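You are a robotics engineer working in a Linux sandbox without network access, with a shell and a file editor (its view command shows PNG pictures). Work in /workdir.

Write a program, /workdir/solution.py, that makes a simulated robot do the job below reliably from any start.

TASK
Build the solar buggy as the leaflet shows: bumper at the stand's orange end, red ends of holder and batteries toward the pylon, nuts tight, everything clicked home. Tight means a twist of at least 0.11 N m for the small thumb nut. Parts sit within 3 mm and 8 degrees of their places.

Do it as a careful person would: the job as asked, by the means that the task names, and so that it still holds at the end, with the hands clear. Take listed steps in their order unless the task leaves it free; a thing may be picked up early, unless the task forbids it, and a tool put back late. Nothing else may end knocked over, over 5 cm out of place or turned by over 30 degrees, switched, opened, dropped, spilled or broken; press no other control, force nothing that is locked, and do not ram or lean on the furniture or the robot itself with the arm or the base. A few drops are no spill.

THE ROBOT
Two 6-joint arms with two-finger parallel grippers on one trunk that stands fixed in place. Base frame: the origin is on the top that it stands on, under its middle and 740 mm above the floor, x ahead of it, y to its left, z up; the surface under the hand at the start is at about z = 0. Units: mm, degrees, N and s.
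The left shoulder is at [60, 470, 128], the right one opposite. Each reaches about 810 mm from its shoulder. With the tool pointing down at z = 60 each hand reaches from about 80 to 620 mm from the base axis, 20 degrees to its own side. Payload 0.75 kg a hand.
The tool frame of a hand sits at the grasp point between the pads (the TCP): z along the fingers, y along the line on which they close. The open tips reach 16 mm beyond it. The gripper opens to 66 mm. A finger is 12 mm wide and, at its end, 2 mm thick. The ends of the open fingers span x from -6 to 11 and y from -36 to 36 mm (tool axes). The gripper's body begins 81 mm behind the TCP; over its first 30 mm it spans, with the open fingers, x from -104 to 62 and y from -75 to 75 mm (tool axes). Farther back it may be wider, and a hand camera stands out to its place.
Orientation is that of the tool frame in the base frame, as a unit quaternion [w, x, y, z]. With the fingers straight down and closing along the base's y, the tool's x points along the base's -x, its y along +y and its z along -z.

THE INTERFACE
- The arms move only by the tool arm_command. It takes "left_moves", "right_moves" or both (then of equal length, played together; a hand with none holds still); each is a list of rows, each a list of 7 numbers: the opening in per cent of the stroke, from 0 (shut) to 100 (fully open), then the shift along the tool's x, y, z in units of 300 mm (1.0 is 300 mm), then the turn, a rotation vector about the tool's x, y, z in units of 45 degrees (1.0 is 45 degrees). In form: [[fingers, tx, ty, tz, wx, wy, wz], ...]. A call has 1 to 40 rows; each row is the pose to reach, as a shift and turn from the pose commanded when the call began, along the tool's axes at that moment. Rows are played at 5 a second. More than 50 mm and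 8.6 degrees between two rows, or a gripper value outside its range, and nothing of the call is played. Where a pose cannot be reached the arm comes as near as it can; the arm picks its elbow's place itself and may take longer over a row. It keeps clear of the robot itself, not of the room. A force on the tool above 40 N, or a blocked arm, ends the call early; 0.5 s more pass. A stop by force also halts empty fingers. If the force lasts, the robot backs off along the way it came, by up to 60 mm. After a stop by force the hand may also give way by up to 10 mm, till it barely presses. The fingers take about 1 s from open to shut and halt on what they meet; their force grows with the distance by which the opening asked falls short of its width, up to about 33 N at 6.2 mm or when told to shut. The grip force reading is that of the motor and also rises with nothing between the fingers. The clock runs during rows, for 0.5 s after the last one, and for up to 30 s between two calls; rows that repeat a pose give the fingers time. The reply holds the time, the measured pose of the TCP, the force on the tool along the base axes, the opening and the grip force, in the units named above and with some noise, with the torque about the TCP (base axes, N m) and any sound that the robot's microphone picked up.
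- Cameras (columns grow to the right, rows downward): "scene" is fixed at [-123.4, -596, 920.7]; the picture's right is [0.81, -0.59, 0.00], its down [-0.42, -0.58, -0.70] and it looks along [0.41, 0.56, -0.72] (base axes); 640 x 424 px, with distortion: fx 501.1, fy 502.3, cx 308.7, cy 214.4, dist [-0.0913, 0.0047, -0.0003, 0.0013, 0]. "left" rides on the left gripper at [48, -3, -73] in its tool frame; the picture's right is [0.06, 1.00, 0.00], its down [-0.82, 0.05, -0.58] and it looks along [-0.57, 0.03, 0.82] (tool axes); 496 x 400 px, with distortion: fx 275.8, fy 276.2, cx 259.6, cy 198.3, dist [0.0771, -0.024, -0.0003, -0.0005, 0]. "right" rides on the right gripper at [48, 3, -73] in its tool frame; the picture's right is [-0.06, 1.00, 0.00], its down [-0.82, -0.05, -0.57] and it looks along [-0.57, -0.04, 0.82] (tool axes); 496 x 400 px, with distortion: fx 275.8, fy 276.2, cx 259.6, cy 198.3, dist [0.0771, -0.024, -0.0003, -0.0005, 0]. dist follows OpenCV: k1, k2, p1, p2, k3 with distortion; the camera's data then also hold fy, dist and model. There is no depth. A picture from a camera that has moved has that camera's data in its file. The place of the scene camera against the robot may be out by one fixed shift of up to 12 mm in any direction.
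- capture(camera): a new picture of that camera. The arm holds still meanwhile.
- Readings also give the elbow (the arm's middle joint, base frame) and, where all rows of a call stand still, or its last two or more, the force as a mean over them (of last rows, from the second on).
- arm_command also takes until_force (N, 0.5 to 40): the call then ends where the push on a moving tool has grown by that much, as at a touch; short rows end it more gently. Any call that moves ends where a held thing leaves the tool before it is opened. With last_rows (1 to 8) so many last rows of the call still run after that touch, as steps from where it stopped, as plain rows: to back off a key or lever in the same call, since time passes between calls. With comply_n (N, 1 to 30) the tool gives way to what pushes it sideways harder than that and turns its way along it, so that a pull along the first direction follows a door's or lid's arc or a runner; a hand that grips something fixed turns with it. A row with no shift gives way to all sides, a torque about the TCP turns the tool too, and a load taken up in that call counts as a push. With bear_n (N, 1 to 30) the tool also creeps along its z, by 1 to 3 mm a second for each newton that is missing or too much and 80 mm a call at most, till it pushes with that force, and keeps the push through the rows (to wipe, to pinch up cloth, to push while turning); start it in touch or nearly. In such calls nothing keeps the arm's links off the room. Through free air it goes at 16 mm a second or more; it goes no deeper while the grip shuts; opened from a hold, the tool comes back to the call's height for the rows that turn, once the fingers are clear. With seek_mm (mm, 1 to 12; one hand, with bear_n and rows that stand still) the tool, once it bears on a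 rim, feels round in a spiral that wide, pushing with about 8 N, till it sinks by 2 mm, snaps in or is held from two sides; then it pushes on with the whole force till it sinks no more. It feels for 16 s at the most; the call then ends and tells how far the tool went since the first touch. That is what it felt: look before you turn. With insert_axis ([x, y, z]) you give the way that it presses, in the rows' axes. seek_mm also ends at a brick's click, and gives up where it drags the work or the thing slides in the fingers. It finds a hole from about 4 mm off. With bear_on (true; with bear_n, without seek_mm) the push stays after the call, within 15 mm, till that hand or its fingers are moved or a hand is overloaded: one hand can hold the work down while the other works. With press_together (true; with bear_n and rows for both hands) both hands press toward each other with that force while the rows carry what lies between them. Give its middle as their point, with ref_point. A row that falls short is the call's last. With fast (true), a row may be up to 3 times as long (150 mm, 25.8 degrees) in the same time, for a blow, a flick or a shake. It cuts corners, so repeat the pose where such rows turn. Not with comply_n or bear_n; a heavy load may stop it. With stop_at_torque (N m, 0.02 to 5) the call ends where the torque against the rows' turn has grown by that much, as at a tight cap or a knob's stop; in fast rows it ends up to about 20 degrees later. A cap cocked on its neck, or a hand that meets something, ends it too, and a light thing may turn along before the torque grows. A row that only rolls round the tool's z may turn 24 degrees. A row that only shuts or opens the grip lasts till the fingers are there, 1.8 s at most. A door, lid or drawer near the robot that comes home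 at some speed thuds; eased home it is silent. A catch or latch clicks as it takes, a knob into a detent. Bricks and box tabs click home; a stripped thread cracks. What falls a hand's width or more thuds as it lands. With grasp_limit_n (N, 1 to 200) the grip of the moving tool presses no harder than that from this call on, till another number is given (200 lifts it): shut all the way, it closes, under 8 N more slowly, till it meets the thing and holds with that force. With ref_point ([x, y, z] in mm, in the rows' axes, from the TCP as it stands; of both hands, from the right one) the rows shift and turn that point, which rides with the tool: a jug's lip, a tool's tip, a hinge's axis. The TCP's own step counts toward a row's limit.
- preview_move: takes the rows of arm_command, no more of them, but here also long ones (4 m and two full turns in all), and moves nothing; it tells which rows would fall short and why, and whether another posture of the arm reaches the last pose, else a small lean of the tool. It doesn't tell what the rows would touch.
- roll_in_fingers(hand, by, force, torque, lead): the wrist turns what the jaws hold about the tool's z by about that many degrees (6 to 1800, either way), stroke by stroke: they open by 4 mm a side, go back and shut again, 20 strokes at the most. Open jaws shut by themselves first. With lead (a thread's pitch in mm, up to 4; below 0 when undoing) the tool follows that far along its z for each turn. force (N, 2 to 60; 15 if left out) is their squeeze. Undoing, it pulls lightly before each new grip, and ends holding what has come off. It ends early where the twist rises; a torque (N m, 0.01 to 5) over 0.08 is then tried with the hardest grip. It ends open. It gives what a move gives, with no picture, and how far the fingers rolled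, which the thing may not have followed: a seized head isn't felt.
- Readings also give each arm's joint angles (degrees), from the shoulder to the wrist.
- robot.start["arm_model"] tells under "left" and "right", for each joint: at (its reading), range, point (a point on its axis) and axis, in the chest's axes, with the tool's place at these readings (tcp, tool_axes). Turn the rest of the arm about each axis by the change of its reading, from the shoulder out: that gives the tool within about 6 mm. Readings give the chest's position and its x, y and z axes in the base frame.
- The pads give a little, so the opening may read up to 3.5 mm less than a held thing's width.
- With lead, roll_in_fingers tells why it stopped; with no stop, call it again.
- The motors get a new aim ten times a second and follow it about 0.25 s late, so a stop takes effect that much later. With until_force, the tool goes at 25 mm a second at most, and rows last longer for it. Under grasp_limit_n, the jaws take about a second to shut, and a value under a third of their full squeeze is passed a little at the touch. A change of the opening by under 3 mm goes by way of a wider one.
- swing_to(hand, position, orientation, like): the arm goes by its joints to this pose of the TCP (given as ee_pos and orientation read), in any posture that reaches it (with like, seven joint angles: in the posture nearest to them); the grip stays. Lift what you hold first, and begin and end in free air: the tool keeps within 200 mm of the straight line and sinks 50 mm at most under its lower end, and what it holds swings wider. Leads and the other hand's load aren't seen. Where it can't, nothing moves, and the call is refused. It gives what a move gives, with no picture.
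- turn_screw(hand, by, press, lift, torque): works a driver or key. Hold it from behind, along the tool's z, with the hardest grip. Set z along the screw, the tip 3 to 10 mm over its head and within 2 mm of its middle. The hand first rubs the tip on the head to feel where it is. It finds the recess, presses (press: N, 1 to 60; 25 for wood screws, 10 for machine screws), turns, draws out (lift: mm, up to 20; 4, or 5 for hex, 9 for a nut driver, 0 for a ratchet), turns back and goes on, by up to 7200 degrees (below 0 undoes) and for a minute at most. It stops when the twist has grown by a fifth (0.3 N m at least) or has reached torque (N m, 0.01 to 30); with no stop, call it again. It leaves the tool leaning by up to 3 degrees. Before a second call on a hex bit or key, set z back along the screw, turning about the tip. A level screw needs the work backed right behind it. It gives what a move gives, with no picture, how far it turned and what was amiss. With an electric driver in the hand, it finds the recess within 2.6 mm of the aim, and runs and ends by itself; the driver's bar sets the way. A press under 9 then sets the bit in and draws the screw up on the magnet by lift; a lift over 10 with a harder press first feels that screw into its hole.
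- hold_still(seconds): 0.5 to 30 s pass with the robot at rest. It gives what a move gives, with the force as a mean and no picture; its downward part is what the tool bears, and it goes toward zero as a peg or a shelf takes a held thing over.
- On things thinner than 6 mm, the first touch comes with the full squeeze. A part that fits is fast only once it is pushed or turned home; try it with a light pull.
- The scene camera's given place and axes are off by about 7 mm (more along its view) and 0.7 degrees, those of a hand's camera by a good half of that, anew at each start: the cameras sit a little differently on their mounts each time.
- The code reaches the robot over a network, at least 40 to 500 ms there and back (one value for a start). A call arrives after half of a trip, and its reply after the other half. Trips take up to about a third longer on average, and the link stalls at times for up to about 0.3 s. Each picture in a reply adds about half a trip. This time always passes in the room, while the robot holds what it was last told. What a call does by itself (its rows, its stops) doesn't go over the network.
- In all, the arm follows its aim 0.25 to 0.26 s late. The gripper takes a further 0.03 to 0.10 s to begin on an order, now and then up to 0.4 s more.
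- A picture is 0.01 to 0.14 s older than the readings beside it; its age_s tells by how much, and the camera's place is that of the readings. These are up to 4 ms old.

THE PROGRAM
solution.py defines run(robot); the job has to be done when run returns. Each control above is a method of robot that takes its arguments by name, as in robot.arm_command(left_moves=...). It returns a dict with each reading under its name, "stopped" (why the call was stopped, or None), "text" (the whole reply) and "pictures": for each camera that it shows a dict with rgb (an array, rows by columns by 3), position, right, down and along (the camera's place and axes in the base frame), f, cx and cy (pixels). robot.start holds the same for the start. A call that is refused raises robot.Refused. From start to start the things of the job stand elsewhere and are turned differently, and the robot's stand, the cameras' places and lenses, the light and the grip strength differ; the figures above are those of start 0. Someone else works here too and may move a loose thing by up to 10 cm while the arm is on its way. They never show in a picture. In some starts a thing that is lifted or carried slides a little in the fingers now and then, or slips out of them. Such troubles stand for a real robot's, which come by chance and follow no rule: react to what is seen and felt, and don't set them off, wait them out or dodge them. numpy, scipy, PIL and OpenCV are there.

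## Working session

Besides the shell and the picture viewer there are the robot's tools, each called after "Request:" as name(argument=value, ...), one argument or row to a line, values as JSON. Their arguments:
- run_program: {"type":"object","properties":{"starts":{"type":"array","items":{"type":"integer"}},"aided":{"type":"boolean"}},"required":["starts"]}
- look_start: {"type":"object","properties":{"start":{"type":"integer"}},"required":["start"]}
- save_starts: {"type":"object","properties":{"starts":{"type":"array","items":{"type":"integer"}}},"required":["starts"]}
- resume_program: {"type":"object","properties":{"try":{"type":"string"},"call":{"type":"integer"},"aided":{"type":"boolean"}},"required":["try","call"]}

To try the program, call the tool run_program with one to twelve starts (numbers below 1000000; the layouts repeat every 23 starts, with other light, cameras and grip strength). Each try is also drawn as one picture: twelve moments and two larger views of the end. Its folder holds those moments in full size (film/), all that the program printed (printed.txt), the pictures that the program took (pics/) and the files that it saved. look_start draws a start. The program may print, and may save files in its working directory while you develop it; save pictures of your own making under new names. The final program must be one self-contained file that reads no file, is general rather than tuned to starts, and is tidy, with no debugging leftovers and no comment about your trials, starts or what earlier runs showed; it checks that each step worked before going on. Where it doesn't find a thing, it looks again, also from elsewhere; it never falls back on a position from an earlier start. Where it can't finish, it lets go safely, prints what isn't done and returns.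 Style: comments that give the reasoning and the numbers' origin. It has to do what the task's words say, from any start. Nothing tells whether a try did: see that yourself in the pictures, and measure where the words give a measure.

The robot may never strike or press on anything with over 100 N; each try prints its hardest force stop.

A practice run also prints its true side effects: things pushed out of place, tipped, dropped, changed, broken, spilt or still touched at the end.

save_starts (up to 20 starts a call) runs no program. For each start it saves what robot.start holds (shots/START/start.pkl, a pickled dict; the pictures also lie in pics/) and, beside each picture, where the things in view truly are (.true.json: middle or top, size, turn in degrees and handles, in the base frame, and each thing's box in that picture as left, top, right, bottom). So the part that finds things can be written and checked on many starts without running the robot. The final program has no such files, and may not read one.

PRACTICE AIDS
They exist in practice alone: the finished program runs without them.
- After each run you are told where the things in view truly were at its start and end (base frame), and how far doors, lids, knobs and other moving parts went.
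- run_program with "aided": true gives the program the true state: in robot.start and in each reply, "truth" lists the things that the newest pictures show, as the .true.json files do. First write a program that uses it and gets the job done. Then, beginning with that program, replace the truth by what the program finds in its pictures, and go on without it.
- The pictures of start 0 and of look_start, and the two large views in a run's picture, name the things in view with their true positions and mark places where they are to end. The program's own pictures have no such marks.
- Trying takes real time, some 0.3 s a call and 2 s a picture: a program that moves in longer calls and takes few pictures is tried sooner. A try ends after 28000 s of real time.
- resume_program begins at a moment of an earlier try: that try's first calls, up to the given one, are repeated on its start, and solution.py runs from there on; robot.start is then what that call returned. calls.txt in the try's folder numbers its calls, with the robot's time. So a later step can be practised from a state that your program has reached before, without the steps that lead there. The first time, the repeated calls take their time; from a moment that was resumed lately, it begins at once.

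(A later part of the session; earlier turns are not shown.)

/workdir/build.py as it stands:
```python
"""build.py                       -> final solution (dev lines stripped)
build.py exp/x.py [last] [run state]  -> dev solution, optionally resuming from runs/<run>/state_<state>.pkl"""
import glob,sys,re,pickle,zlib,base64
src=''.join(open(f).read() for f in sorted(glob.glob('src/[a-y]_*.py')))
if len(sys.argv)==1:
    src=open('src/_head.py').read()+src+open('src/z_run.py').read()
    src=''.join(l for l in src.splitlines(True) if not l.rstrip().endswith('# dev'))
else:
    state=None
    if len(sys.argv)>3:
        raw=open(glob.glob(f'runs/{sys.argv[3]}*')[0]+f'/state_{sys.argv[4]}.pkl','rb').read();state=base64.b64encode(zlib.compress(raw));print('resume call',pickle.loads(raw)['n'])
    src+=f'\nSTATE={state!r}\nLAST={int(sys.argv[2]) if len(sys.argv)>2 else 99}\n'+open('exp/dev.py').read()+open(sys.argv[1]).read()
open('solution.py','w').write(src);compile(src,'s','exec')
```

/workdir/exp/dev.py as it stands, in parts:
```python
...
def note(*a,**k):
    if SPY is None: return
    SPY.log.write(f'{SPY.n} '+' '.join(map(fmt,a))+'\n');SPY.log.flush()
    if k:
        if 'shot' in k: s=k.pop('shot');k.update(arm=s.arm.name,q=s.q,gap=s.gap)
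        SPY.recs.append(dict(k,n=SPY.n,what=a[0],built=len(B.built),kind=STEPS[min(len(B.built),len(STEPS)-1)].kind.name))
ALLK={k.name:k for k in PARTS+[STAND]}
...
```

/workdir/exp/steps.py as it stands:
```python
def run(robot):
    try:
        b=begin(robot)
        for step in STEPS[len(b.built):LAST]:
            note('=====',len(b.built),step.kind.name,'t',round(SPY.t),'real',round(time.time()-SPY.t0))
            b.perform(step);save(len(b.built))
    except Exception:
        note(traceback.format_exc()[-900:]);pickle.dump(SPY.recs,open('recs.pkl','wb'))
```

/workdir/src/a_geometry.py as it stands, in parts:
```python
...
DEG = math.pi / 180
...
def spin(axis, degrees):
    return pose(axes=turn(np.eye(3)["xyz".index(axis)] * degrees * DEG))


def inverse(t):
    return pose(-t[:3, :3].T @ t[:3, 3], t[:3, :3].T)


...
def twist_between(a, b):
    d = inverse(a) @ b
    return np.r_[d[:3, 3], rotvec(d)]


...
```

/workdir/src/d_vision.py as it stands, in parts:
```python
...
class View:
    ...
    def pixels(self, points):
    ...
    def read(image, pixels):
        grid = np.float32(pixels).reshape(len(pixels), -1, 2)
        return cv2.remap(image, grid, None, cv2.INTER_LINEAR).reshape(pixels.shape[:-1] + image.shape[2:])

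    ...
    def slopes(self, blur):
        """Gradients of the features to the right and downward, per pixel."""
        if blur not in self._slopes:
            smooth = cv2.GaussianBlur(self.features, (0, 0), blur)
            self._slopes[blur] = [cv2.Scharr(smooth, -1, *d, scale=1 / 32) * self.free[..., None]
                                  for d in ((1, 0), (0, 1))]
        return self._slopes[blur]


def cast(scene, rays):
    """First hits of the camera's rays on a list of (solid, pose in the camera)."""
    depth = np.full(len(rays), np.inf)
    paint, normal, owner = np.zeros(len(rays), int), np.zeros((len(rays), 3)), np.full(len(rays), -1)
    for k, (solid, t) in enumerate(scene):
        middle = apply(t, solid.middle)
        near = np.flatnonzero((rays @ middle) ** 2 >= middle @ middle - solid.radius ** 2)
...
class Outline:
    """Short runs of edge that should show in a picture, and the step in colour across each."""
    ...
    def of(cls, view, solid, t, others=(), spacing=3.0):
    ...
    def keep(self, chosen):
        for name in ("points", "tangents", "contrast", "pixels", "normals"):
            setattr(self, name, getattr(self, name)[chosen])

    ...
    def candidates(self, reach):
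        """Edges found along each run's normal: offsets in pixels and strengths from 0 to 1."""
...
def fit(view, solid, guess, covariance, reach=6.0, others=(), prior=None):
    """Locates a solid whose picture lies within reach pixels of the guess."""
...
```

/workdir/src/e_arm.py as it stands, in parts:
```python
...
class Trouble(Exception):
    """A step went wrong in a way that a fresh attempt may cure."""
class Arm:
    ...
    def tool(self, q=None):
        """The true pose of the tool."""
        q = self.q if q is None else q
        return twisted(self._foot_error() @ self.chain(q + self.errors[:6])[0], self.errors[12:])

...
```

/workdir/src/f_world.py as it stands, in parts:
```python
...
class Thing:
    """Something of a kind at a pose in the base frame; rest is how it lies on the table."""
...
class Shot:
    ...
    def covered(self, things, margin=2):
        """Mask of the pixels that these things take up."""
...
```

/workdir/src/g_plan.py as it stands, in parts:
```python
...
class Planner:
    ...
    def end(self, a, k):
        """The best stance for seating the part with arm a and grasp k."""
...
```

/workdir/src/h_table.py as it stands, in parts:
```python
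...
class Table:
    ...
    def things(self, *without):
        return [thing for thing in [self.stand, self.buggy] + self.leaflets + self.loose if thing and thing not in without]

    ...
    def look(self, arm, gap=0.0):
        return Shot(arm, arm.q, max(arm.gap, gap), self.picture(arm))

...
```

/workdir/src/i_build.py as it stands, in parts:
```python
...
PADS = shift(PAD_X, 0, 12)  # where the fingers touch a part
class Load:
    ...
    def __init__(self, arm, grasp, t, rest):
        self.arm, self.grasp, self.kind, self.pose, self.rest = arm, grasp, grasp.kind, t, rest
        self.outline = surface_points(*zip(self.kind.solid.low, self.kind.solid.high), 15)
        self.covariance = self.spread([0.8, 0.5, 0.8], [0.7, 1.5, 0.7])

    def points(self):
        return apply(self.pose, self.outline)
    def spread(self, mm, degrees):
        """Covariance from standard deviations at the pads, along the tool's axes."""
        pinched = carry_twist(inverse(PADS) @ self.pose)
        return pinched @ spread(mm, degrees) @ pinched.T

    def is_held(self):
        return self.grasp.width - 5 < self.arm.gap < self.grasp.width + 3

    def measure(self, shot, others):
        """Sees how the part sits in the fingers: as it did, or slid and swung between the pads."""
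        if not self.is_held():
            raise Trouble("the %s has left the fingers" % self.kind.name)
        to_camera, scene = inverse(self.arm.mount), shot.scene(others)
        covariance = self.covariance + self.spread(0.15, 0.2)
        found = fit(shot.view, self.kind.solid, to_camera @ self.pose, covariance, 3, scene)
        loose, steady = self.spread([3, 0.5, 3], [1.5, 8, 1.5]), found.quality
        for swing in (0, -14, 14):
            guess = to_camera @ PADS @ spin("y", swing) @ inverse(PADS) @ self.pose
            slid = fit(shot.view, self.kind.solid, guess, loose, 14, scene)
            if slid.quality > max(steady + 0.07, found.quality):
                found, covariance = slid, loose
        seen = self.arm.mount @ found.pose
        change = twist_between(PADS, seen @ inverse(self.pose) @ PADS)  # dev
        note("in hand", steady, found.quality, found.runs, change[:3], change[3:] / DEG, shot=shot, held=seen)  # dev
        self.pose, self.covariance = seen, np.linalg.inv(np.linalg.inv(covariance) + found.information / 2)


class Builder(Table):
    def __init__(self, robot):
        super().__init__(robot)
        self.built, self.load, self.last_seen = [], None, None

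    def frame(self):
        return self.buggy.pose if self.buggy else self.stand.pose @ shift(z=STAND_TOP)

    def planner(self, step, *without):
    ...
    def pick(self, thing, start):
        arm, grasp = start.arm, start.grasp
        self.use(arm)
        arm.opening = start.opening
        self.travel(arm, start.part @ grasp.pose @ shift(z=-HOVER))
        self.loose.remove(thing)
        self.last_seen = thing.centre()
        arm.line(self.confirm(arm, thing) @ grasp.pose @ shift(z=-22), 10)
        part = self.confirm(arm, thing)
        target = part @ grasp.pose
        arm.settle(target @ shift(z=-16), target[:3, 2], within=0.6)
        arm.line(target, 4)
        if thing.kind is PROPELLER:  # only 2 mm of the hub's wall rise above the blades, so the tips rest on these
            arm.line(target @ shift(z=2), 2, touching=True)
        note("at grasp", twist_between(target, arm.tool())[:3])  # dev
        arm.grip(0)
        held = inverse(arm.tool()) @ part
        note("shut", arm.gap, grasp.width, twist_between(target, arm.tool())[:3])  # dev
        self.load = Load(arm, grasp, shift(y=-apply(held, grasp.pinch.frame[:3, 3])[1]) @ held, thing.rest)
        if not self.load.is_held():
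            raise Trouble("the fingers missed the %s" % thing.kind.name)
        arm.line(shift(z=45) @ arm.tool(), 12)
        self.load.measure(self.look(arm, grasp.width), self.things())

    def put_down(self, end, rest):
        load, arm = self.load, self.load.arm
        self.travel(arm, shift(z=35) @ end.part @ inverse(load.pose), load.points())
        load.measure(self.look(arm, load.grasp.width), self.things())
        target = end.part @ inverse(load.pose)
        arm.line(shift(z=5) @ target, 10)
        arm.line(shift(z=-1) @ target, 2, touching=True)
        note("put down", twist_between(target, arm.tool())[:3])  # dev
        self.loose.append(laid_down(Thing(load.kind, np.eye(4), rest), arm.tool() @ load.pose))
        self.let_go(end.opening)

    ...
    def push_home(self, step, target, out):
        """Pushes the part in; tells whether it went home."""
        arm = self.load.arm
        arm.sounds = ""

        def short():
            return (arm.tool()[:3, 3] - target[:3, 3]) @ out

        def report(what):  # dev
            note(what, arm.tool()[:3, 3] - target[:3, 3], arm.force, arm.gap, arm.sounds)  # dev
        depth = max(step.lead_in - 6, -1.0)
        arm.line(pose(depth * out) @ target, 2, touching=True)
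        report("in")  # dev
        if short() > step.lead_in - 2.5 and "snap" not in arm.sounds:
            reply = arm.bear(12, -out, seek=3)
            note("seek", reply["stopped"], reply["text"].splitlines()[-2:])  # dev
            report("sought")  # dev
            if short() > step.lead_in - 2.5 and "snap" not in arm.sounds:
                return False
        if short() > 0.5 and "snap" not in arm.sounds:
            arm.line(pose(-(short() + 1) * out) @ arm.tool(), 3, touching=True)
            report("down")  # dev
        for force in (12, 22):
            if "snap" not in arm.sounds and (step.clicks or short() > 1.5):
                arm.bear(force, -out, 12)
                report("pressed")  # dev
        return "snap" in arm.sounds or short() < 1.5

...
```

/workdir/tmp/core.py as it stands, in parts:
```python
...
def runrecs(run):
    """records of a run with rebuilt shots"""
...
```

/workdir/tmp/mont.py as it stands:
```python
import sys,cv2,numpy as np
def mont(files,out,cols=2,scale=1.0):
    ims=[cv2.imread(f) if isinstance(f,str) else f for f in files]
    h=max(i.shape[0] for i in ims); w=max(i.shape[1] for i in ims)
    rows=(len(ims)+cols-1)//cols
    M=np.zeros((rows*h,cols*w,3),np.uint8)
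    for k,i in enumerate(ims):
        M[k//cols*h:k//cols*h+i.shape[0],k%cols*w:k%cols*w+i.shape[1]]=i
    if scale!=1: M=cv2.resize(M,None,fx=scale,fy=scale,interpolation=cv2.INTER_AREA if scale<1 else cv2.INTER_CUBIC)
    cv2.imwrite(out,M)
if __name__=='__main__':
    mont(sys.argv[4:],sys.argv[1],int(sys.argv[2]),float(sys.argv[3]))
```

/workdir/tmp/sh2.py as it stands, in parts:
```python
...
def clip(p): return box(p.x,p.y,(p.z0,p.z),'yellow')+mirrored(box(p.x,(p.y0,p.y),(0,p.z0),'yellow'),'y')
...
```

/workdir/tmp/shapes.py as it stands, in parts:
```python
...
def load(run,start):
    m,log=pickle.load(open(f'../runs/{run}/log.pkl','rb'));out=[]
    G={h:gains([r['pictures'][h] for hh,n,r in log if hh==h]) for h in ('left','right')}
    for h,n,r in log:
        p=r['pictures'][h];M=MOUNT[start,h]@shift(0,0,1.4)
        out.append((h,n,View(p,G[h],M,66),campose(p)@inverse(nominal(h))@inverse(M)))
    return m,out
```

View /workdir/tmp/m.png

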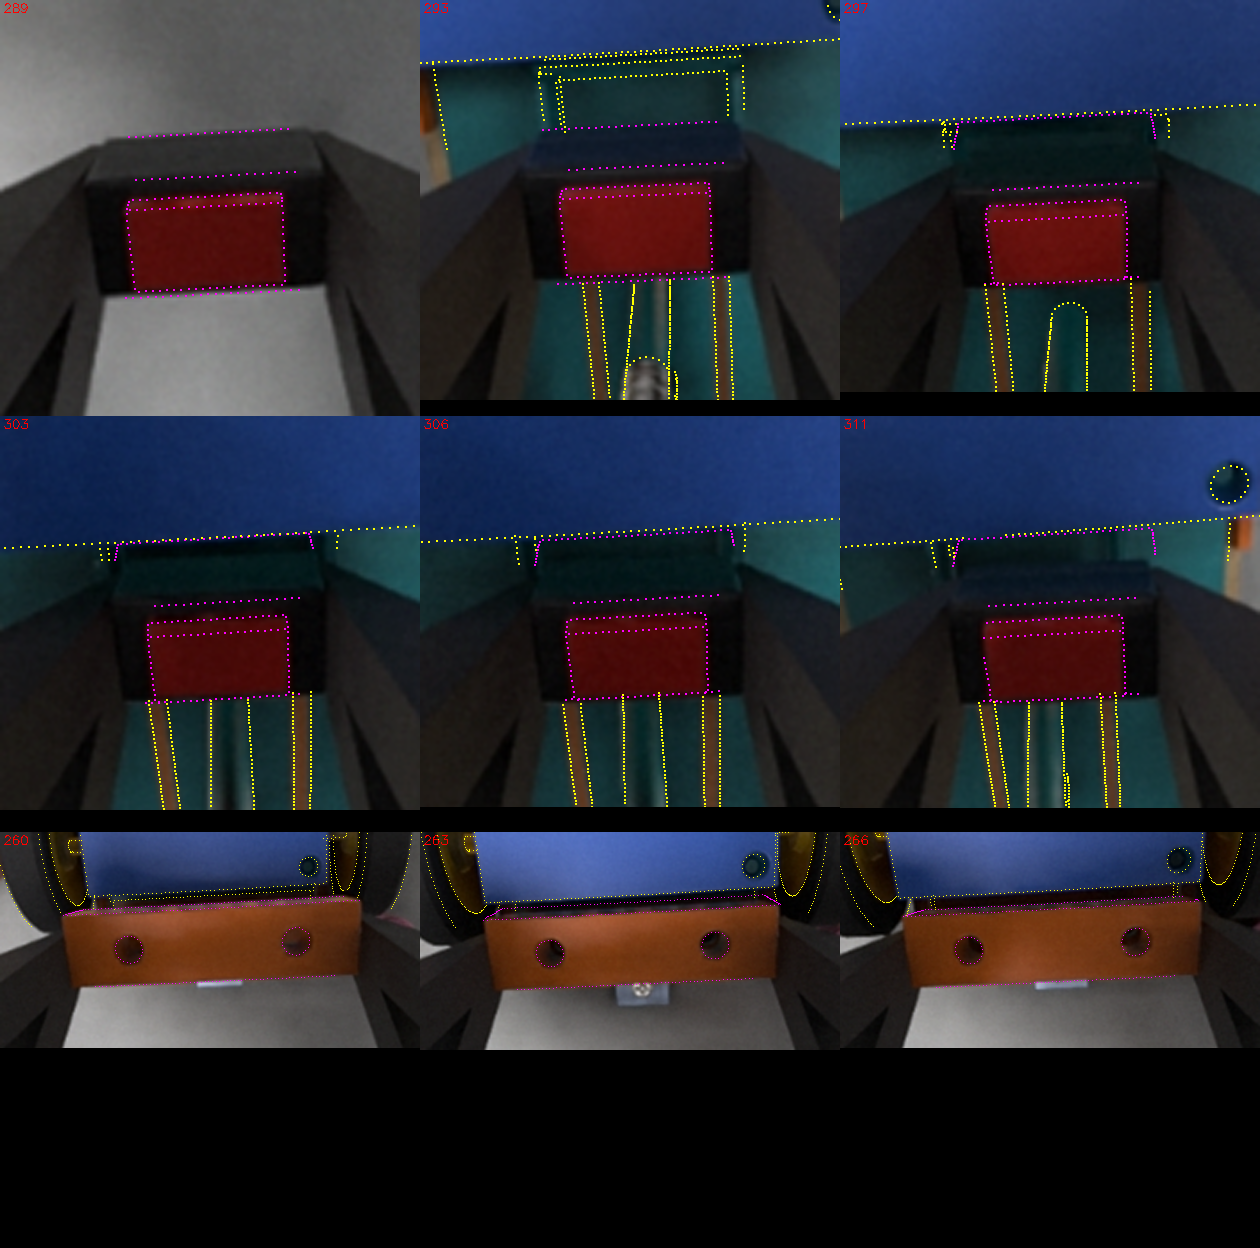

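```bash
cd /workdir/tmp; cat x6.log | cut -c1-330; cat > z2.py <<'E'
from core import *
b,R=runrecs(sys.argv[1]);ref=None;last=None
def marks(view,kind,t):
    m=Outline.of(view,kind.solid,t,(),2.0);o,s=m.candidates(4);ch=(s.max(1)>0.5)&(np.abs(m.normals[:,1,1])>0.7)
    off=o[np.arange(len(o)),s.argmax(1)][ch];m.keep(ch);return m,off
def stays(m,off,view,dy=0):
    m.view=view;px=m.pixels.copy();m.pixels=px+[0,dy];o,s=m.candidates(5);m.pixels=px
    return ((s*(np.abs(o-off[:,None])<0.7)).max(1)>0.4).mean()
for r in R:
    if r['what']=='hover': ref=None
    if r['what']=='in hand' and r['shot']:
        s=r['shot'];kind=ALLK[r['kind']]
        if ref is None: ref=marks(s.view,kind,inverse(s.arm.mount)@r['held']);print('\n',r['n'],kind.name,len(ref[1]),end=': ');continue
        print('%.2f(%.2f)'%(stays(*ref,s.view),max(stays(*ref,s.view,d) for d in (-4,-3,-2,2,3,4,6,-6))),end=' ')
E
python3 z2.py 017; python3 z2.py 014
```

```text
1 23 [337.  -9.]  cha:r7 axl:r2 axl:l3 kee:r1 kee:NO(601,246) bum:l25>r15 swi:r14 hol:l2 bat:l9 bat:NO(665,308) spa:r1 spa:r3 pan:r3 nut:r1 nut:r11>l1 pyl:r7 mot:r10 cli:r7 pro:r13>l3
0 29 [334. -12.]  cha:r3 axl:r3 axl:l5 kee:l11>r1 kee:l14>l1 bum:l26>r15 swi:r4 hol:l13>r2 bat:l8 bat:l21>r10 spa:r1 spa:r6 pan:r2 nut:r1 nut:r11>l1 pyl:r6 mot:r9 cli:l2 pro:r12>l3
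2 25 [289. -10.]  cha:l4 axl:r13 axl:l5 kee:r8 kee:l18>l1 bum:l26>r15 swi:r9 hol:l2 bat:l8 bat:l11 spa:r2 spa:r2 pan:r1 nut:r1 nut:r12>l1 pyl:r3 mot:r5 cli:r4 pro:NO(465,-387)
3 25 [338. -64.]  cha:r3 axl:r3 axl:l4 kee:l11>r1 kee:l1 bum:l26>r15 swi:r3 hol:l13 bat:l18>r8 bat:l19>r8 spa:r2 spa:r3 pan:r1 nut:r1 nut:r2 pyl:r3 mot:r5 cli:r11 pro:r12>l3
4 22 [344. -59.]  cha:r7 axl:r2 axl:l4 kee:l11>r1 kee:l3 bum:l25>r15 swi:r3 hol:NO(675,192) bat:l18>r8 bat:l21>r8 spa:r1 spa:r2 pan:r1 nut:r1 nut:r2 pyl:r3 mot:r5 cli:r3 pro:r12>l3
5 16 [337.  38.]  cha:l5 axl:r2 axl:l3 kee:l8 kee:l1 bum:l25>r15 swi:r3 hol:l2 bat:l8 bat:l9 spa:r2 spa:r7 pan:r3 nut:r3 nut:r11>l1 pyl:r14 mot:r16 cli:r15 pro:NO(504,-266)
7 16 [335.  43.]  cha:l3 axl:r3 axl:l4 kee:l8 kee:NO(647,344) bum:l25>r14 swi:r3 hol:l2 bat:l8 bat:l8 spa:r2 spa:r7 pan:r3 nut:r3 nut:r11>l1 pyl:r14 mot:r18 cli:r14 pro:r13>l3
6 23 [ 284. -107.]  cha:r3 axl:r2 axl:r4 kee:l11>r1 kee:l1 bum:r22 swi:r5 hol:l12>r2 bat:r8 bat:l18>r8 spa:r1 spa:r2 pan:r1 nut:r2 nut:r13>r1 pyl:r1 mot:r4 cli:r1 pro:r15>l3
9 22 [337. -10.]  cha:r7 axl:r3 axl:l4 kee:r1 kee:l14>l1 bum:l26>r15 swi:r3 hol:l2 bat:l10 bat:l35>r11 spa:r1 spa:l1 pan:r2 nut:r1 nut:r11>l1 pyl:r7 mot:r9 cli:r7 pro:r13>l3
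8 29 [ 291. -112.]  cha:r3 axl:r2 axl:l4 kee:r1 kee:l2 bum:r24 swi:r23>r3 hol:l12>r2 bat:l18>r8 bat:l18>r8 spa:r1 spa:r3 pan:r1 nut:r1 nut:r2 pyl:r2 mot:r3 cli:r1 pro:r13>l3
10 16 [287.  44.]  cha:l3 axl:r2 axl:l3 kee:l4 kee:l2 bum:l26>r15 swi:r3 hol:l2 bat:l8 bat:l10 spa:r1 spa:r7 pan:r3 nut:r2 nut:r11>l1 pyl:r7 mot:r10 cli:r8 pro:NO(159,-330)
11 19 [340. -12.]  cha:l12 axl:r2 axl:l5 kee:r7 kee:l1 bum:NO(312,206) swi:r3 hol:l2 bat:l9 bat:l21>r13 spa:r1 spa:l1 pan:r2 nut:r1 nut:r11>l1 pyl:r8 mot:r9 cli:r9 pro:r12>l3
12 15 [337.  -9.]  cha:r7 axl:r3 axl:l4 kee:l11>r1 kee:l1 bum:l26>r15 swi:r3 hol:l2 bat:l11 bat:l26>r12 spa:r1 spa:r3 pan:r2 nut:r1 nut:r11>l1 pyl:r7 mot:r9 cli:r7 pro:NO(532,-314)
13 18 [285. -62.]  cha:r3 axl:r3 axl:l4 kee:r1 kee:l1 bum:l27>r15 swi:r3 hol:l4 bat:l9 bat:l21>r8 spa:r2 spa:r1 pan:r1 nut:r1 nut:r13>r1 pyl:r2 mot:r4 cli:r2 pro:NO(215,-411)
14 21 [285.  39.]  cha:l3 axl:r2 axl:l3 kee:l4 kee:l1 bum:l26>r15 swi:r4 hol:l16>l2 bat:l11 bat:NO(433,374) spa:r1 spa:l2 pan:r3 nut:r2 nut:l2 pyl:r7 mot:l9 cli:r17>l1 pro:r14>l4
15 20 [336. -58.]  cha:r6 axl:r2 axl:l5 kee:r1 kee:l1 bum:l25>r15 swi:r3 hol:l7 bat:l18>r9 bat:NO(394,8) spa:r1 spa:r1 pan:r2 nut:r1 nut:r14>r2 pyl:r3 mot:r5 cli:r3 pro:r13>l3
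16 24 [293. -61.]  cha:r3 axl:r10 axl:l7 kee:r8 kee:l1 bum:l26>r15 swi:r14>r3 hol:l5 bat:r8 bat:l18>r8 spa:r2 spa:r1 pan:r1 nut:r1 nut:r2 pyl:r2 mot:r4 cli:r2 pro:r13>l3
17 22 [333. -63.]  cha:r6 axl:r2 axl:l4 kee:l12>r1 kee:NO(629,176) bum:NO(279,303) swi:r3 hol:l12 bat:l18>r8 bat:l19>r8 spa:r1 spa:r1 pan:r1 nut:r1 nut:r2 pyl:r3 mot:r5 cli:r15>r3 pro:r13>l3
19 15 [346.  40.]  cha:l6 axl:r2 axl:l4 kee:l8 kee:l1 bum:l27>r14 swi:r3 hol:l2 bat:l8 bat:l9 spa:l2 spa:r7 pan:r4 nut:r5 nut:r12>l1 pyl:r14 mot:r16 cli:r14 pro:r13>l3
18 23 [341. -65.]  cha:r4 axl:r2 axl:l4 kee:l11>r1 kee:l1 bum:l26>r15 swi:r6 hol:l12 bat:l18>r8 bat:l30>r8 spa:r2 spa:r3 pan:r1 nut:r1 nut:r3 pyl:r3 mot:r5 cli:r3 pro:r12>l2

 61 chassis 253: 
 83 chassis 264: 0.97(0.12) 
 109 axle 143: 0.97(0.13) 0.92(0.12) 
 137 axle 80: 0.53(0.23) 0.54(0.05) 0.54(0.05) 
 167 keeper 52: 0.83(0.02) 
 183 keeper 34: 0.85(0.03) 0.24(0.09) 0.24(0.06) 
 213 keeper 39: 0.79(0.08) 0.46(0.05) 
 237 bumper 39: 0.77(0.26) 
 256 bumper 90: 0.64(0.27) 0.67(0.28) 0.67(0.22) 0.68(0.30) 
 289 switch 44: 0.02(0.80) 0.07(0.61) 0.25(0.41) 0.09(0.52) 0.00(0.64) 0.30(0.41) 0.25(0.45) 0.20(0.34) 0.05(0.75) 0.14(0.57) 0.11(0.50) 0.07(0.86) 
 366 switch 37: 0.62(0.11) 0.43(0.32) 0.41(0.32) 0.57(0.22) 0.41(0.35) 0.43(0.30) 0.38(0.24) 0.51(0.14) 0.35(0.32) 0.68(0.11) 0.38(0.27) 
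 60 chassis 256: 0.85(0.12) 
 85 axle 47: 0.91(0.15) 0.77(0.19) 
 108 axle 52: 0.60(0.06) 0.48(0.08) 
 132 keeper 50: 
 148 keeper 35: 0.86(0.03) 0.29(0.11) 0.20(0.26) 
 180 keeper 112: 
 197 keeper 58: 0.78(0.02) 0.34(0.21) 0.24(0.28) 0.28(0.28) 
 229 bumper 39: 
 247 bumper 82: 0.52(0.32) 0.65(0.39) 
 269 switch 44: 0.80(0.18) 0.50(0.23) 
 296 holder 97: 
```

```bash
cd /workdir/tmp; cat > z2.py <<'E'
from core import *
b,R=runrecs(sys.argv[1]);ref=None;last=None
steps=np.arange(-8,8.1,.25)
def prof(m,view):
    where=m.pixels[:,:,None]+(m.normals[:,1,None]*np.sign(m.normals[:,1,1])[:,None,None]*steps[:,None])[:,None]
    sl=sum((view.read(im,where)*np.float32(m.normals[:,:,None,k,None])).mean(1) for k,im in enumerate(view.slopes(0.6)))
    return np.linalg.norm(sl,axis=2)
def marks(view,kind,t):
    m=Outline.of(view,kind.solid,t,(),2.0);m.keep(np.abs(m.normals[:,1,1])>0.7);p=prof(m,view)[:,26:39];ch=(p.max(1)>4)&(p.argmax(1)>0)&(p.argmax(1)<12)
    m.keep(ch);return m,p.argmax(1)[ch]+26
def stays(m,off,view):
    p=prof(m,view);pk=np.zeros(p.shape,bool);pk[:,1:-1]=(p[:,1:-1]>p[:,:-2])&(p[:,1:-1]>=p[:,2:])&(p[:,1:-1]>2)
    sh=np.arange(-22,23);sc=np.array([np.mean([pk[i,o+d-2:o+d+3].any() for i,o in enumerate(off)]) for d in sh])
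    return '%.2f(%.2f@%.1f)'%(sc[22],sc[np.abs(sh)>4].max(),sh[np.abs(sh)>4][sc[np.abs(sh)>4].argmax()]/4)
for r in R:
    if r['what']=='hover': ref=None
    if r['what']=='in hand' and r['shot']:
        s=r['shot'];kind=ALLK[r['kind']]
        if ref is None: ref=marks(s.view,kind,inverse(s.arm.mount)@r['held']);print('\n',r['n'],kind.name,len(ref[1]),end=': ');continue
        print(stays(*ref,s.view),end=' ')
E
python3 z2.py 017; python3 z2.py 014
```

```text
 61 chassis 229: 
 83 chassis 214: 0.93(0.24@4.5) 
 109 axle 103: 0.92(0.29@-5.5) 0.87(0.27@-5.2) 
 137 axle 69: 0.45(0.28@1.2) 0.45(0.46@1.2) 0.48(0.49@1.2) 
 167 keeper 55: 0.87(0.13@-1.2) 
 183 keeper 36: 0.81(0.19@-1.2) 0.56(0.22@-5.5) 0.53(0.28@-1.2) 
 213 keeper 39: 0.79(0.18@-1.2) 0.67(0.26@-3.5) 
 237 bumper 39: 0.79(0.31@3.8) 
 256 bumper 76: 0.78(0.30@-3.5) 0.79(0.26@3.5) 0.82(0.32@3.5) 0.82(0.29@-4.5) 
 289 switch 34: 0.00(0.74@-2.5) 0.00(0.50@-1.8) 0.15(0.56@-2.5) 0.03(0.50@-2.8) 0.00(0.74@-2.5) 0.15(0.50@-2.8) 0.12(0.62@-2.5) 0.09(0.44@-1.8) 0.00(0.68@-2.5) 0.03(0.53@-1.8) 0.03(0.62@-2.2) 0.03(0.91@-2.5) 
 366 switch 39: 0.85(0.23@4.5) 0.59(0.28@-2.5) 0.41(0.33@-4.2) 0.72(0.28@-4.5) 0.56(0.49@-4.5) 0.46(0.31@-1.2) 0.41(0.26@2.5) 0.64(0.23@-4.5) 0.41(0.44@-4.5) 0.56(0.26@-4.5) 0.46(0.23@-4.5) 
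 60 chassis 95: 0.81(0.23@-2.5) 
 85 axle 5: 0.80(0.40@3.8) 0.80(0.40@3.8) 
 108 axle 13: 0.62(0.38@-5.5) 0.69(0.23@-5.5) 
 132 keeper 55: 
 148 keeper 36: 0.78(0.25@-1.2) 0.44(0.36@-1.2) 0.53(0.28@-1.2) 
 180 keeper 113: 
 197 keeper 51: 0.78(0.18@1.2) 0.71(0.29@-5.5) 0.55(0.31@1.5) 0.55(0.35@-4.5) 
 229 bumper 37: 
 247 bumper 28: 0.82(0.57@-4.2) 0.93(0.68@-3.5) 
 269 switch 31: 0.65(0.32@-1.2) 0.23(0.35@-4.5) 
 296 holder 35: 
```

```bash
cd /workdir/tmp; cat > z2.py <<'E'
from core import *
b,R=runrecs(sys.argv[1]);ref=None;last=None
def edges(view):
    s=np.linalg.norm(view.slopes(0.6)[1],axis=2);s=s/(s+4)
    return s-cv2.blur(s,(1,7))
for r in R:
    if r['what']=='hover': ref=None
    if r['what']=='in hand' and r['shot']:
        s=r['shot'];kind=ALLK[r['kind']];e=edges(s.view)
        if ref is None:
            mask=s.covered([Thing(kind,s.tool()@r['held'])],2)&(cv2.erode(s.view.free,np.ones((9,1)))>0);ref=e[mask];print('\n',r['n'],kind.name,end=': ');continue
        c=np.array([np.corrcoef(ref,np.roll(e,-d,0)[mask])[0,1] for d in range(-12,13)]);k=np.clip(c.argmax(),1,23)
        d=k-12+.5*(c[k-1]-c[k+1])/(c[k-1]-2*c[k]+c[k+1])
        print('%.2f/%.2f@%.1f'%(c[12],c.max(),d),end=' ')
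E
python3 z2.py 017; python3 z2.py 014
```

```text
 61 chassis: 
 83 chassis: 0.47/0.47@0.0 
 109 axle: 0.68/0.68@-0.0 0.63/0.63@-0.0 
 137 axle: 0.36/0.37@0.5 0.36/0.39@0.6 0.37/0.38@0.5 
 167 keeper: 0.54/0.54@-0.1 
 183 keeper: 0.69/0.69@-0.1 0.60/0.60@-0.0 0.61/0.61@-0.0 
 213 keeper: 0.43/0.43@-0.1 0.35/0.35@-0.0 
 237 bumper: 0.43/0.43@-0.0 
 256 bumper: 0.71/0.71@-0.0 0.69/0.69@0.2 0.66/0.66@0.4 0.56/0.56@0.4 
 289 switch: -0.18/0.68@-2.2 -0.14/0.51@-2.1 -0.15/0.63@-2.0 -0.18/0.53@-2.3 -0.22/0.62@-2.2 -0.16/0.57@-2.0 -0.10/0.57@-2.0 -0.16/0.37@-2.3 -0.24/0.54@-2.3 -0.20/0.58@-2.4 -0.17/0.62@-2.1 -0.25/0.78@-2.2 
 366 switch: 0.78/0.78@-0.0 0.62/0.62@-0.2 0.38/0.38@0.2 0.75/0.75@0.1 0.47/0.47@0.4 0.63/0.63@-0.2 0.29/0.46@1.1 0.73/0.73@0.1 0.35/0.35@0.4 0.76/0.76@0.1 0.46/0.46@-0.1 
 60 chassis: 0.44/0.44@0.1 
 85 axle: 0.66/0.66@-0.1 0.47/0.47@-0.2 
 108 axle: 0.36/0.37@0.6 0.36/0.36@0.5 
 132 keeper: 
 148 keeper: 0.67/0.67@-0.1 0.59/0.59@0.0 0.60/0.60@0.0 
 180 keeper: 
 197 keeper: 0.51/0.51@0.1 0.36/0.36@0.2 0.36/0.36@0.3 0.37/0.37@0.2 
 229 bumper: 
 247 bumper: 0.70/0.70@0.1 0.64/0.64@0.2 
 269 switch: 0.71/0.71@-0.2 0.34/0.34@-0.3 
 296 holder: 
```

```bash
cd /workdir; python3 - <<'E'
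s=open('src/i_build.py').read()
a=s.index("    def measure(self, shot, others):");b=s.index("class Builder(Table):")
s=s[:a]+'''    def has_slid(self, view):
        """The camera rides on the hand, so a part that sits firm keeps its edges on the same rows."""
        edges = view.level_edges()
        match = {rows: np.corrcoef(self.edges, np.roll(edges, -rows, 0)[self.mask])[0, 1] for rows in range(-12, 13)}
        return match[0] < max(0.2, 0.5 * max(match.values()))

    def measure(self, shot, others, plain=False):
        """Sees how the part sits in the fingers. plain: only the table is behind it, so all its edges can be trusted."""
        if not self.is_held():
            raise Trouble("the %s has left the fingers" % self.kind.name)
        if self.mask is not None and not self.has_slid(shot.view):
            return note("steady", shot=shot, held=self.pose)  # dev
            return
        to_camera, scene = inverse(self.arm.mount), shot.scene(others)
        # A part slides mostly along the fingers, or swings between the pads.
        tries = [(0, self.covariance, 3, 0.07)] * (self.mask is None)
        tries += [(0, self.covariance + self.spread([1.2, 0.3, 3], [0.7, 3, 0.7]), 14, 0.03)]
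        tries += [(swing, self.spread([3, 0.5, 3], [1.5, 8, 1.5]), 14, 0) for swing in (0, -14, 14) if plain]
        fits = []
        for swing, covariance, reach, favour in tries:
            guess = to_camera @ PADS @ spin("y", swing) @ inverse(PADS) @ self.pose
            found = fit(shot.view, self.kind.solid, guess, covariance, reach, scene)
            fits.append((found.quality + favour, found, covariance))
        _, found, covariance = max(fits, key=lambda entry: entry[0])
        seen = self.arm.mount @ found.pose
        change = twist_between(PADS, seen @ inverse(self.pose) @ PADS)  # dev
        note("in hand" if self.mask is None else "SLID", np.array([f[1].quality for f in fits]), found.runs, change[:3], change[3:] / DEG, shot=shot, held=seen)  # dev
        self.pose, self.covariance = seen, np.linalg.inv(np.linalg.inv(covariance) + found.information / 2)
        self.mask = shot.covered([Thing(self.kind, shot.tool() @ seen)]) & (cv2.erode(shot.view.free, np.ones((9, 1))) > 0)
        self.edges = shot.view.level_edges()[self.mask]


'''+s[b:]
s=s.replace('''        self.covariance = self.spread([0.8, 0.5, 0.8], [0.7, 1.5, 0.7])
''','''        self.covariance = self.spread([0.8, 0.5, 0.8], [0.7, 1.5, 0.7])
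        self.mask = self.edges = None
''')
s=s.replace("self.load.measure(self.look(arm, grasp.width), self.things())","self.load.measure(self.look(arm, grasp.width), self.things(), plain=True)")
s=s.replace("load.measure(self.look(arm, load.grasp.width), self.things())\n        target = end.part","load.measure(self.look(arm, load.grasp.width), self.things(), plain=True)\n        target = end.part")
s=s.replace('''reply["text"].splitlines()[-2:])''','''"")''')
open('src/i_build.py','w').write(s)
s=open('src/d_vision.py').read()
s=s.replace('''        return self._slopes[blur]

''','''        return self._slopes[blur]

    def level_edges(self):
        """Ridges along the edges that run across the picture, whatever their colour and contrast."""
        slope = np.linalg.norm(self.slopes(0.6)[1], axis=2)
        slope /= slope + 4
        return slope - cv2.blur(slope, (1, 7))

''')
open('src/d_vision.py','w').write(s)
E
python3 build.py exp/steps.py 19 017 6
```

```text
resume call 278
```

Request:
resume_program(
  try="017_start0",
  call=278,
)

```text
start 0: the program ran to its end; ended at 1635 s after 360 calls; force stops 0; side effects: none; picture: runs/018_start0/film.png
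truly, at the start (base frame, mm): buggy chassis middle [131.0, -4.0, 28.0], turned -107.0 degrees; wheel axle middle [457.0, -68.0, 22.0], turned 79.0 degrees; wheel axle middle [236.0, 334.0, 22.0], turned 5.0 degrees; panel spacer middle [381.0, -124.0, 18.0], turned -143.0 degrees; panel spacer middle [363.0, -348.0, 18.0], turned 139.0 degrees; roof panel middle [475.0, -174.0, 14.0], turned -101.0 degrees; buggy motor middle [310.0, -315.0, 8.0], turned -155.0 degrees; axle keeper middle [239.0, 150.0, 5.0], turned -107.0 degrees; axle keeper middle [463.0, 408.0, 5.0], turned -172.0 degrees; bumper middle [392.0, 253.0, 7.0], turned -142.0 degrees; twin cell holder middle [485.0, 143.0, 9.0], turned 113.0 degrees; solar battery middle [470.0, 45.0, 7.0], turned -18.0 degrees; solar battery middle [351.0, 157.0, 7.0], turned -68.0 degrees; switch block middle [529.0, -280.0, 9.0], turned -120.0 degrees; small thumb nut middle [261.0, -95.0, 7.0], turned -117.0 degrees; small thumb nut middle [371.0, -201.0, 7.0], turned -34.0 degrees
truly, at the end (base frame, mm): buggy chassis middle [335.0, -9.0, 48.0], turned -90.0 degrees; wheel axle middle [334.0, -95.0, 31.0], turned 90.0 degrees; wheel axle middle [335.0, 86.0, 31.0], turned -90.0 degrees; panel spacer middle [334.0, 34.0, 42.0], turned 165.0 degrees; panel spacer middle [335.0, -49.0, 42.0], turned 38.0 degrees; roof panel middle [510.0, -162.0, 10.0], turned -101.0 degrees; buggy motor middle [310.0, -315.0, 8.0], turned -155.0 degrees; axle keeper middle [335.0, -95.0, 43.0], turned 90.0 degrees; axle keeper middle [335.0, 87.0, 43.0], turned 90.0 degrees; bumper middle [335.0, -117.0, 31.0], turned -91.0 degrees; twin cell holder middle [335.0, -7.0, 33.0], turned -90.0 degrees; solar battery middle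 [319.0, -7.0, 34.0], turned -89.0 degrees; solar battery middle [350.0, -8.0, 34.0], turned -90.0 degrees; switch block middle [335.0, -70.0, 33.0], turned 90.0 degrees; small thumb nut middle [261.0, -95.0, 7.0], turned -117.0 degrees; saddle clip middle [267.0, -20.0, 10.0], turned 6.0 degrees
the switch won't go into its place; trying again
stopped in row 4 (right hand): the held thing left the tool; the commanded pose is now the measured one; trying again
```

```bash
cd /workdir/runs/018_start0; cut -c1-130 log.txt | grep -v -E "travel|steady|opened|hover|at grasp" | sed 's/stopped in row//;s/; the commanded.*//' 
```

```text
278 ===== 6 switch t 0 real 0
278 plan switch right True 4.31 [ 527.87 -282.81] 34 34 [10. 10.] [-5.28  0.   19.22]
288 shut 20.70 22 [-0.67 -1.52  1.67]
290 in hand [0.88 0.88 0.88 0.67 0.84] 54 [-0.02 -0.02 -0.17] [ 0.01 -0.42  0.23]
294 SLID [0.72] 57 [-0.19 -0.03  1.92] [-0.25  0.52  0.2 ]
294 base 0.63 1221 [-1.12 -0.03  0.79] [0.   0.29 0.33]
297 base 0.63 1013 [-1.34  0.11  0.65] [-0.05  0.29  0.22]
297 off [-0.21  0.05  7.94] [0.14 0.08 0.16]
298 in [-0.34  0.37  3.19] [ 2.3  1.3 14.1] 20.70 
299 seek None 
299 sought [-0.91  0.68  3.27] [ 3.9 -0.8  9.8] 20.70 
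302 base 0.61 1106 [-1.13 -0.67  0.3 ] [-0.13  0.29  0.57]
308 base 0.63 1039 [-1.31 -0.64  0.62] [-0.09  0.23  0.54]
308 off [-0.28 -0.45  8.66] [-0.11 -0.04 -0.28]
309 in [0.01 0.31 3.48] [1.7 0.5 9.6] 20.70 
310 seek None 
310 sought [-0.13  0.4   3.56] [ -3.1 -13.    9. ] 20.70 
313 base 0.65 1108 [-1.25 -0.65  0.46] [-0.06  0.34  0.49]
320 base 0.61 1022 [-0.67 -0.47  0.62] [0.   0.28 0.5 ]
320 off [-1.27  0.58  7.57] [-0.14 -0.2  -0.16]
322 base 0.62 1024 [-0.47 -0.51  0.77] [-0.05  0.23  0.5 ]
322 off [-0.2   0.14  8.51] [ 0.01 -0.08  0.31]
323 in [-0.24  0.44  3.42] [1.6 0.  4.7] 20.70 
324 seek None 
324 sought [0.51 1.27 2.85] [5.6 3.6 9.6] 20.70 
325 down [0.38 1.31 2.59] [ 4.9  2.8 19.5] 20.70 
326 pressed [0.4  1.32 2.62] [ 4.8  1.2 12.8] 20.70 
327 pressed [0.33 1.22 2.42] [ 5.2  0.7 23.5] 20.70 
329 TROUBLE the switch won't go into its place [326.17 -68.34  54.87]
336 put down [ 0.94  0.62 -1.63]
338 plan switch right True 2.67 [109.31 -59.3 ] 34 34 [0. 0.] [-3.6  0.  20. ]
346 shut 20.70 22 [ 0.11 -0.68  0.92]
348 in hand [0.85 0.85 0.85 0.7  0.59] 51 [-0.01 -0.04 -0.2 ] [-0.03 -1.46  0.01]
351 base 0.65 900 [-1.08 -0.82  0.15] [-0.02  0.22  0.57]
357 base 0.64 1079 [-1.12 -0.81  0.59] [0.07 0.28 0.56]
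357 off [-0.22  0.17  9.02] [0.03 0.12 0.05]
358 in [-0.2   1.3   3.87] [ 0.5  0.  11.4] 20.70 
359 seek None 
359 sought [-6.43  1.64  5.2 ] [ 3.2  2.8 14.6] 20.70 
362 base 0.64 1105 [-0.85 -0.57  0.39] [-0.02  0.3   0.5 ]
369 base 0.64 1076 [-0.52 -0.54  0.59] [0.   0.32 0.5 ]
369 off [-0.64 -0.26  7.31] [-0.04  0.07 -0.03]
373 base 0.65 1083 [-0.6  -0.66  0.63] [0.01 0.34 0.5 ]
373 off [ 0.35 -0.01  8.5 ] [-0.11  0.01  0.22]
374 in [0.83 1.37 3.77] [ 1.6  0.2 13.8] 20.70 
375 seek None 
375 sought [0.08 1.27 3.34] [  3.3 -16.3  10.2] 20.70 
378 SLID [0.7] 63 [ 0.23 -0.12  5.8 ] [ 2.46 -0.25  0.02]
378 base 0.28 1043 [-0.75 -1.3   3.91] [ 0.63 -0.51  0.02]
382 base 0.63 1174 [-1.49 -0.8   0.52] [-0.07  0.27  0.51]
382 off [-1.39 -0.3  12.31] [0.78 0.94 0.18]
387 base 0.62 1145 [-1.27 -0.84  0.36] [-0.18  0.21  0.52]
387 off [-0.36  0.44  8.51] [-0.1  -0.18 -0.07]
388 in [0.64 0.32 1.33] [1.5 2.2 2.2] 20.90 
389    ! snap 
389 down [ 0.52 -0.14 -0.32] [-3.2 -4.1  5.4] 20.90 snap
390 relaxed [ 0.72 -0.18 -0.31] [-0.8 -1.2  9.4]
393 seated 0.65 0.61 [1.25 1.64 1.65] [ 4.5  -2.25 -0.46]
393 ===== 7 holder t 1042 real 269
393 plan holder left False 13.20 [485.16 140.7 ] 27 27 [10. 10.] [-11.52   0.    18.66]
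402 shut 14.30 15 [-0.16  0.13  0.03]
404 in hand [0.79 0.79 0.79 0.45 0.51] 221 [0.66 0.01 0.42] [ 0.58 -0.61 -0.75]
409 put down [-1.62  0.23 -1.84]
411 plan holder right True 1.98 [149.18  18.02] 27 27 [0. 0.] [13.9  0.  19.5]
421 shut 14.30 15 [ 0.72  2.66 -0.61]
423 in hand [0.8  0.8  0.8  0.5  0.46] 144 [ 0.21 -0.02 -0.21] [0.33 0.05 0.57]
427 base 0.74 401 [-0.15  0.01  0.07] [-0.02  0.46  0.23]
432 base 0.68 645 [-0.01  0.05  0.47] [0.07 0.29 0.1 ]
432 off [ 0.29 -0.34 10.54] [-0.07 -0.11 -0.26]
433 in [-0.09 -0.34  4.93] [1.  0.2 7.5] 14.30 
434 down [-0.17 -0.47  3.  ] [0.4 0.7 7. ] 14.30 
435 pressed [ 0.   -0.36  1.06] [-1.9 -6.2 14.7] 14.30 
436 pressed [ 0.49 -0.04  0.15] [-1.6 -6.9 24.5] 14.30 
437 relaxed [ 0.72 -0.12  0.1 ] [-2.7 -7.4 23. ]
438    ! snap 
440 seated 0.63 0.56 [ 0.4  -0.05  1.6 ] [-0.15  0.9   0.03]
440 ===== 8 battery t 1163 real 358
440 plan battery left True 8.23 [350.54 154.97] 26 17.80 [ 0. 15.] [ 3.6  0.  20. ]
452 shut 12.90 14 [-0.65 -1.32  0.74]
454 in hand [0.71 0.71 0.71 0.52 0.51] 71 [ 0.55  0.01 -0.23] [ 0.   -0.31  0.01]
458 base 0.59 710 [ 0.01  0.49 -0.17] [-0.56  0.05 -0.02]
464 base 0.60 663 [-0.09  0.73  0.71] [-0.21  0.36  0.1 ]
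464 off [ 0.08 -0.44 18.76] [ 0.3  -0.47  0.12]
465 in [ 0.27 -0.45 10.4 ] [ 0.9 -1.3  2.9] 12.90 
466 down [ 0.67 -0.64  4.39] [-0.6 -1.   8.8] 12.90 
467    ! snap 
467 pressed [ 1.34 -0.78 -0.81] [-5.7  7.1 16. ] 12.90 snap
468 relaxed [ 1.42 -0.77 -0.81] [-6.1  6.8 14.9]
471 seated 0.60 0.60 [ 1.44 -0.31 -1.12] [ 0.02 -4.02 -0.55]
471 ===== 9 battery t 1242 real 413
471 plan battery left False 20.96 [469.45  43.02] 26 26 [10. 10.] [ 1.64  0.   18.46]
480 shut 12.80 14 [0.84 0.22 0.55]
482 in hand [0.74 0.73 0.73 0.41 0.48] 69 [ 0.02 -0.02 -0.34] [-0.1   0.79 -0.59]
486 SLID [0.66 0.66 0.41 0.44] 71 [ 0.67 -0.02  2.08] [0.09 0.59 0.4 ]
488 put down [-0.79 -0.64 -0.76]
490 plan battery right True 9.91 [170.23  -0.98] 26 17.80 [ 0. 15.] [ 3.6  0.  20. ]
499 shut 12.90 14 [1.87 0.13 0.58]
501 in hand [0.67 0.67 0.67 0.71 0.42] 66 [0.19 0.   0.07] [0.   0.38 1.03]
503 base 0.66 611 [ 0.3  -0.76  1.09] [ 0.04  0.05 -0.2 ]
510 base 0.63 753 [ 0.19 -0.58  0.95] [-0.1  -0.04 -0.17]
510 off [-0.25 -0.11 17.25] [-0.2   0.25 -0.06]
511 in [-1.65 -0.05 11.56] [-2.7 -2.3  1.4] 12.90 
512 down [-1.24 -0.02  4.77] [ 0.6 -1.8  5.7] 12.90 
513    ! snap 
513 pressed [-0.21 -0.2  -0.14] [ 4.5  1.8 13.8] 12.90 snap
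514 relaxed [-0.17 -0.06 -0.27] [ 6.8  2.1 16.2]
517 seated 0.66 0.82 [-1.16 -0.19  2.06] [0.02 1.74 0.08]
517 ===== 10 spacer t 1360 real 496
517 plan spacer right True 1.24 [ 360.37 -350.74] 26 26 [0. 0.] [ 3.6  0.  34. ]
527 shut 12.80 14 [0.22 1.27 2.49]
529 in hand [0.8  0.81 0.81 0.54 0.48] 31 [ 0.47 -0.03 -0.18] [ 0.15 -0.84  0.  ]
531 base 0.67 507 [ 0.59 -0.24  0.32] [0.04 0.29 0.35]
533 base 0.67 638 [ 0.37 -0.02  0.6 ] [0.22 0.08 0.33]
533 off [-0.18 -0.57 55.24] [0.36 0.27 0.09]
534 in [-0.17 -0.35 44.84] [0.7 1.2 2.4] 12.80 
535 down [-0.61  0.18 -0.19] [ 3.7  3.4 12.4] 12.80 
536 relaxed [-0.6   0.26 -0.23] [ 2.7  3.6 11.7]
539 seated 0.66 0.55 [0.13 0.08 0.22] [0.06 0.28 0.02]
539 ===== 11 spacer t 1417 real 536
539 plan spacer right True 5.52 [ 379.3  -126.31] 22 26 [10. 10.] [-2.38 -4.12 33.27]
547 shut 12.80 14 [-0.47 -0.94  1.05]
549 in hand [0.58 0.58 0.58 0.41 0.4 ] 28 [-0.15 -0.36  0.11] [ 0.25 -0.43  0.05]
553 base 0.63 759 [-0.41  0.29  0.73] [ 0.19 -0.14 -0.35]
560 base 0.65 654 [-0.56  0.23  0.83] [ 0.09 -0.2  -0.28]
560 off [ 0.25 -0.61 55.95] [-0.15  0.11 -0.01]
564 base 0.65 633 [-0.5   0.63  0.62] [ 0.07 -0.23 -0.32]
564 off [-0.18  0.43 54.98] [0.08 0.09 0.17]
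565 in [-0.89  0.51 44.3 ] [1.9 1.9 3.2] 12.80 
566 down [-0.97 -0.03  1.32] [ 1.3 -1.4  5.4] 12.80 
567 relaxed [-1.02 -0.02  0.25] [ 0.5 -0.5  4.6]
570 seated 0.64 0.54 [-1.11 -3.17 -0.73] [-3.85  0.5   0.  ]
570 ===== 12 panel t 1493 real 590
570 plan panel right True 1.63 [ 473.75 -176.4 ] 66.00 66.00 [0. 0.] [-3.6  0.  12.7]
580 shut 54.70 56 [0.32 0.51 0.35]
582 in hand [0.77 0.77 0.77 0.22 0.23] 561 [ 0.16 -0.02  0.4 ] [-0.07 -0.09 -0.09]
583    !   4 (right hand): the held thing left the tool
583 TROUBLE  4 (right hand): the held thing left the tool
592 search panel [(np.float64(0.25), [507.0, -165.0, 2.0], 1), (np.float64(0.24), [505.0, -164.0, 14.0], 0)]
638 search panel [(np.float64(0.32), [508.0, -164.0, 2.0], 1), (np.float64(0.29), [504.0, -164.0, 14.0], 0)]
638 Traceback (most recent call last):
  File "solution.py", line 2083, in run
    b.perform(step);save(len(b.built))
    ~~~~~~~~~^^^^^^
  File "solution.py", line 2014, in perform
    thing, start, end, rest = self.plan(step)
                              ~~~~~~~~~^^^^^^
  File "solution.py", line 1830, in plan
    raise Lost("no way to bring the %s to its place" % step.kind.name)
<run_path>.Lost: no way to bring the panel to its place
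```

```bash
cd /workdir/runs/018_start0; grep -E "opened|relaxed" log.txt | cut -c1-80; ls pics | tail -30 | head -8; cd ../../tmp; python3 - <<'E'
import cv2,glob
from mont import mont
f=sorted(glob.glob('../runs/018_start0/pics/*.png'))[-27:-21]
mont([cv2.resize(cv2.imread(x),None,fx=.85,fy=.85) for x in f],'m.png',3)
E
```

```text
337 opened [-0.84 -0.3   0.63] 33.80
390 relaxed [ 0.72 -0.18 -0.31] [-0.8 -1.2  9.4]
391 opened [-0.86 -0.63  0.6 ] 33.80
410 opened [ 1.68 -0.91  1.51] 27.00
437 relaxed [ 0.72 -0.12  0.1 ] [-2.7 -7.4 23. ]
438 opened [-0.43 -3.61  0.95] 27.40
468 relaxed [ 1.42 -0.77 -0.81] [-6.1  6.8 14.9]
469 opened [-0.64 -0.76 -1.03] 17.90
489 opened [ 0.22 -0.32  0.95] 25.80
514 relaxed [-0.17 -0.06 -0.27] [ 6.8  2.1 16.2]
515 opened [ 0.48 -0.51  0.51] 18.40
536 relaxed [-0.6   0.26 -0.23] [ 2.7  3.6 11.7]
537 opened [-0.12 -0.18  2.18] 25.70
567 relaxed [-1.02 -0.02  0.25] [ 0.5 -0.5  4.6]
568 opened [ 0.21 -1.08  1.87] 26.70
671_left.json
671_left.png
673_left.json
673_left.png
675_left.json
675_left.png
677_left.json
677_left.png
```

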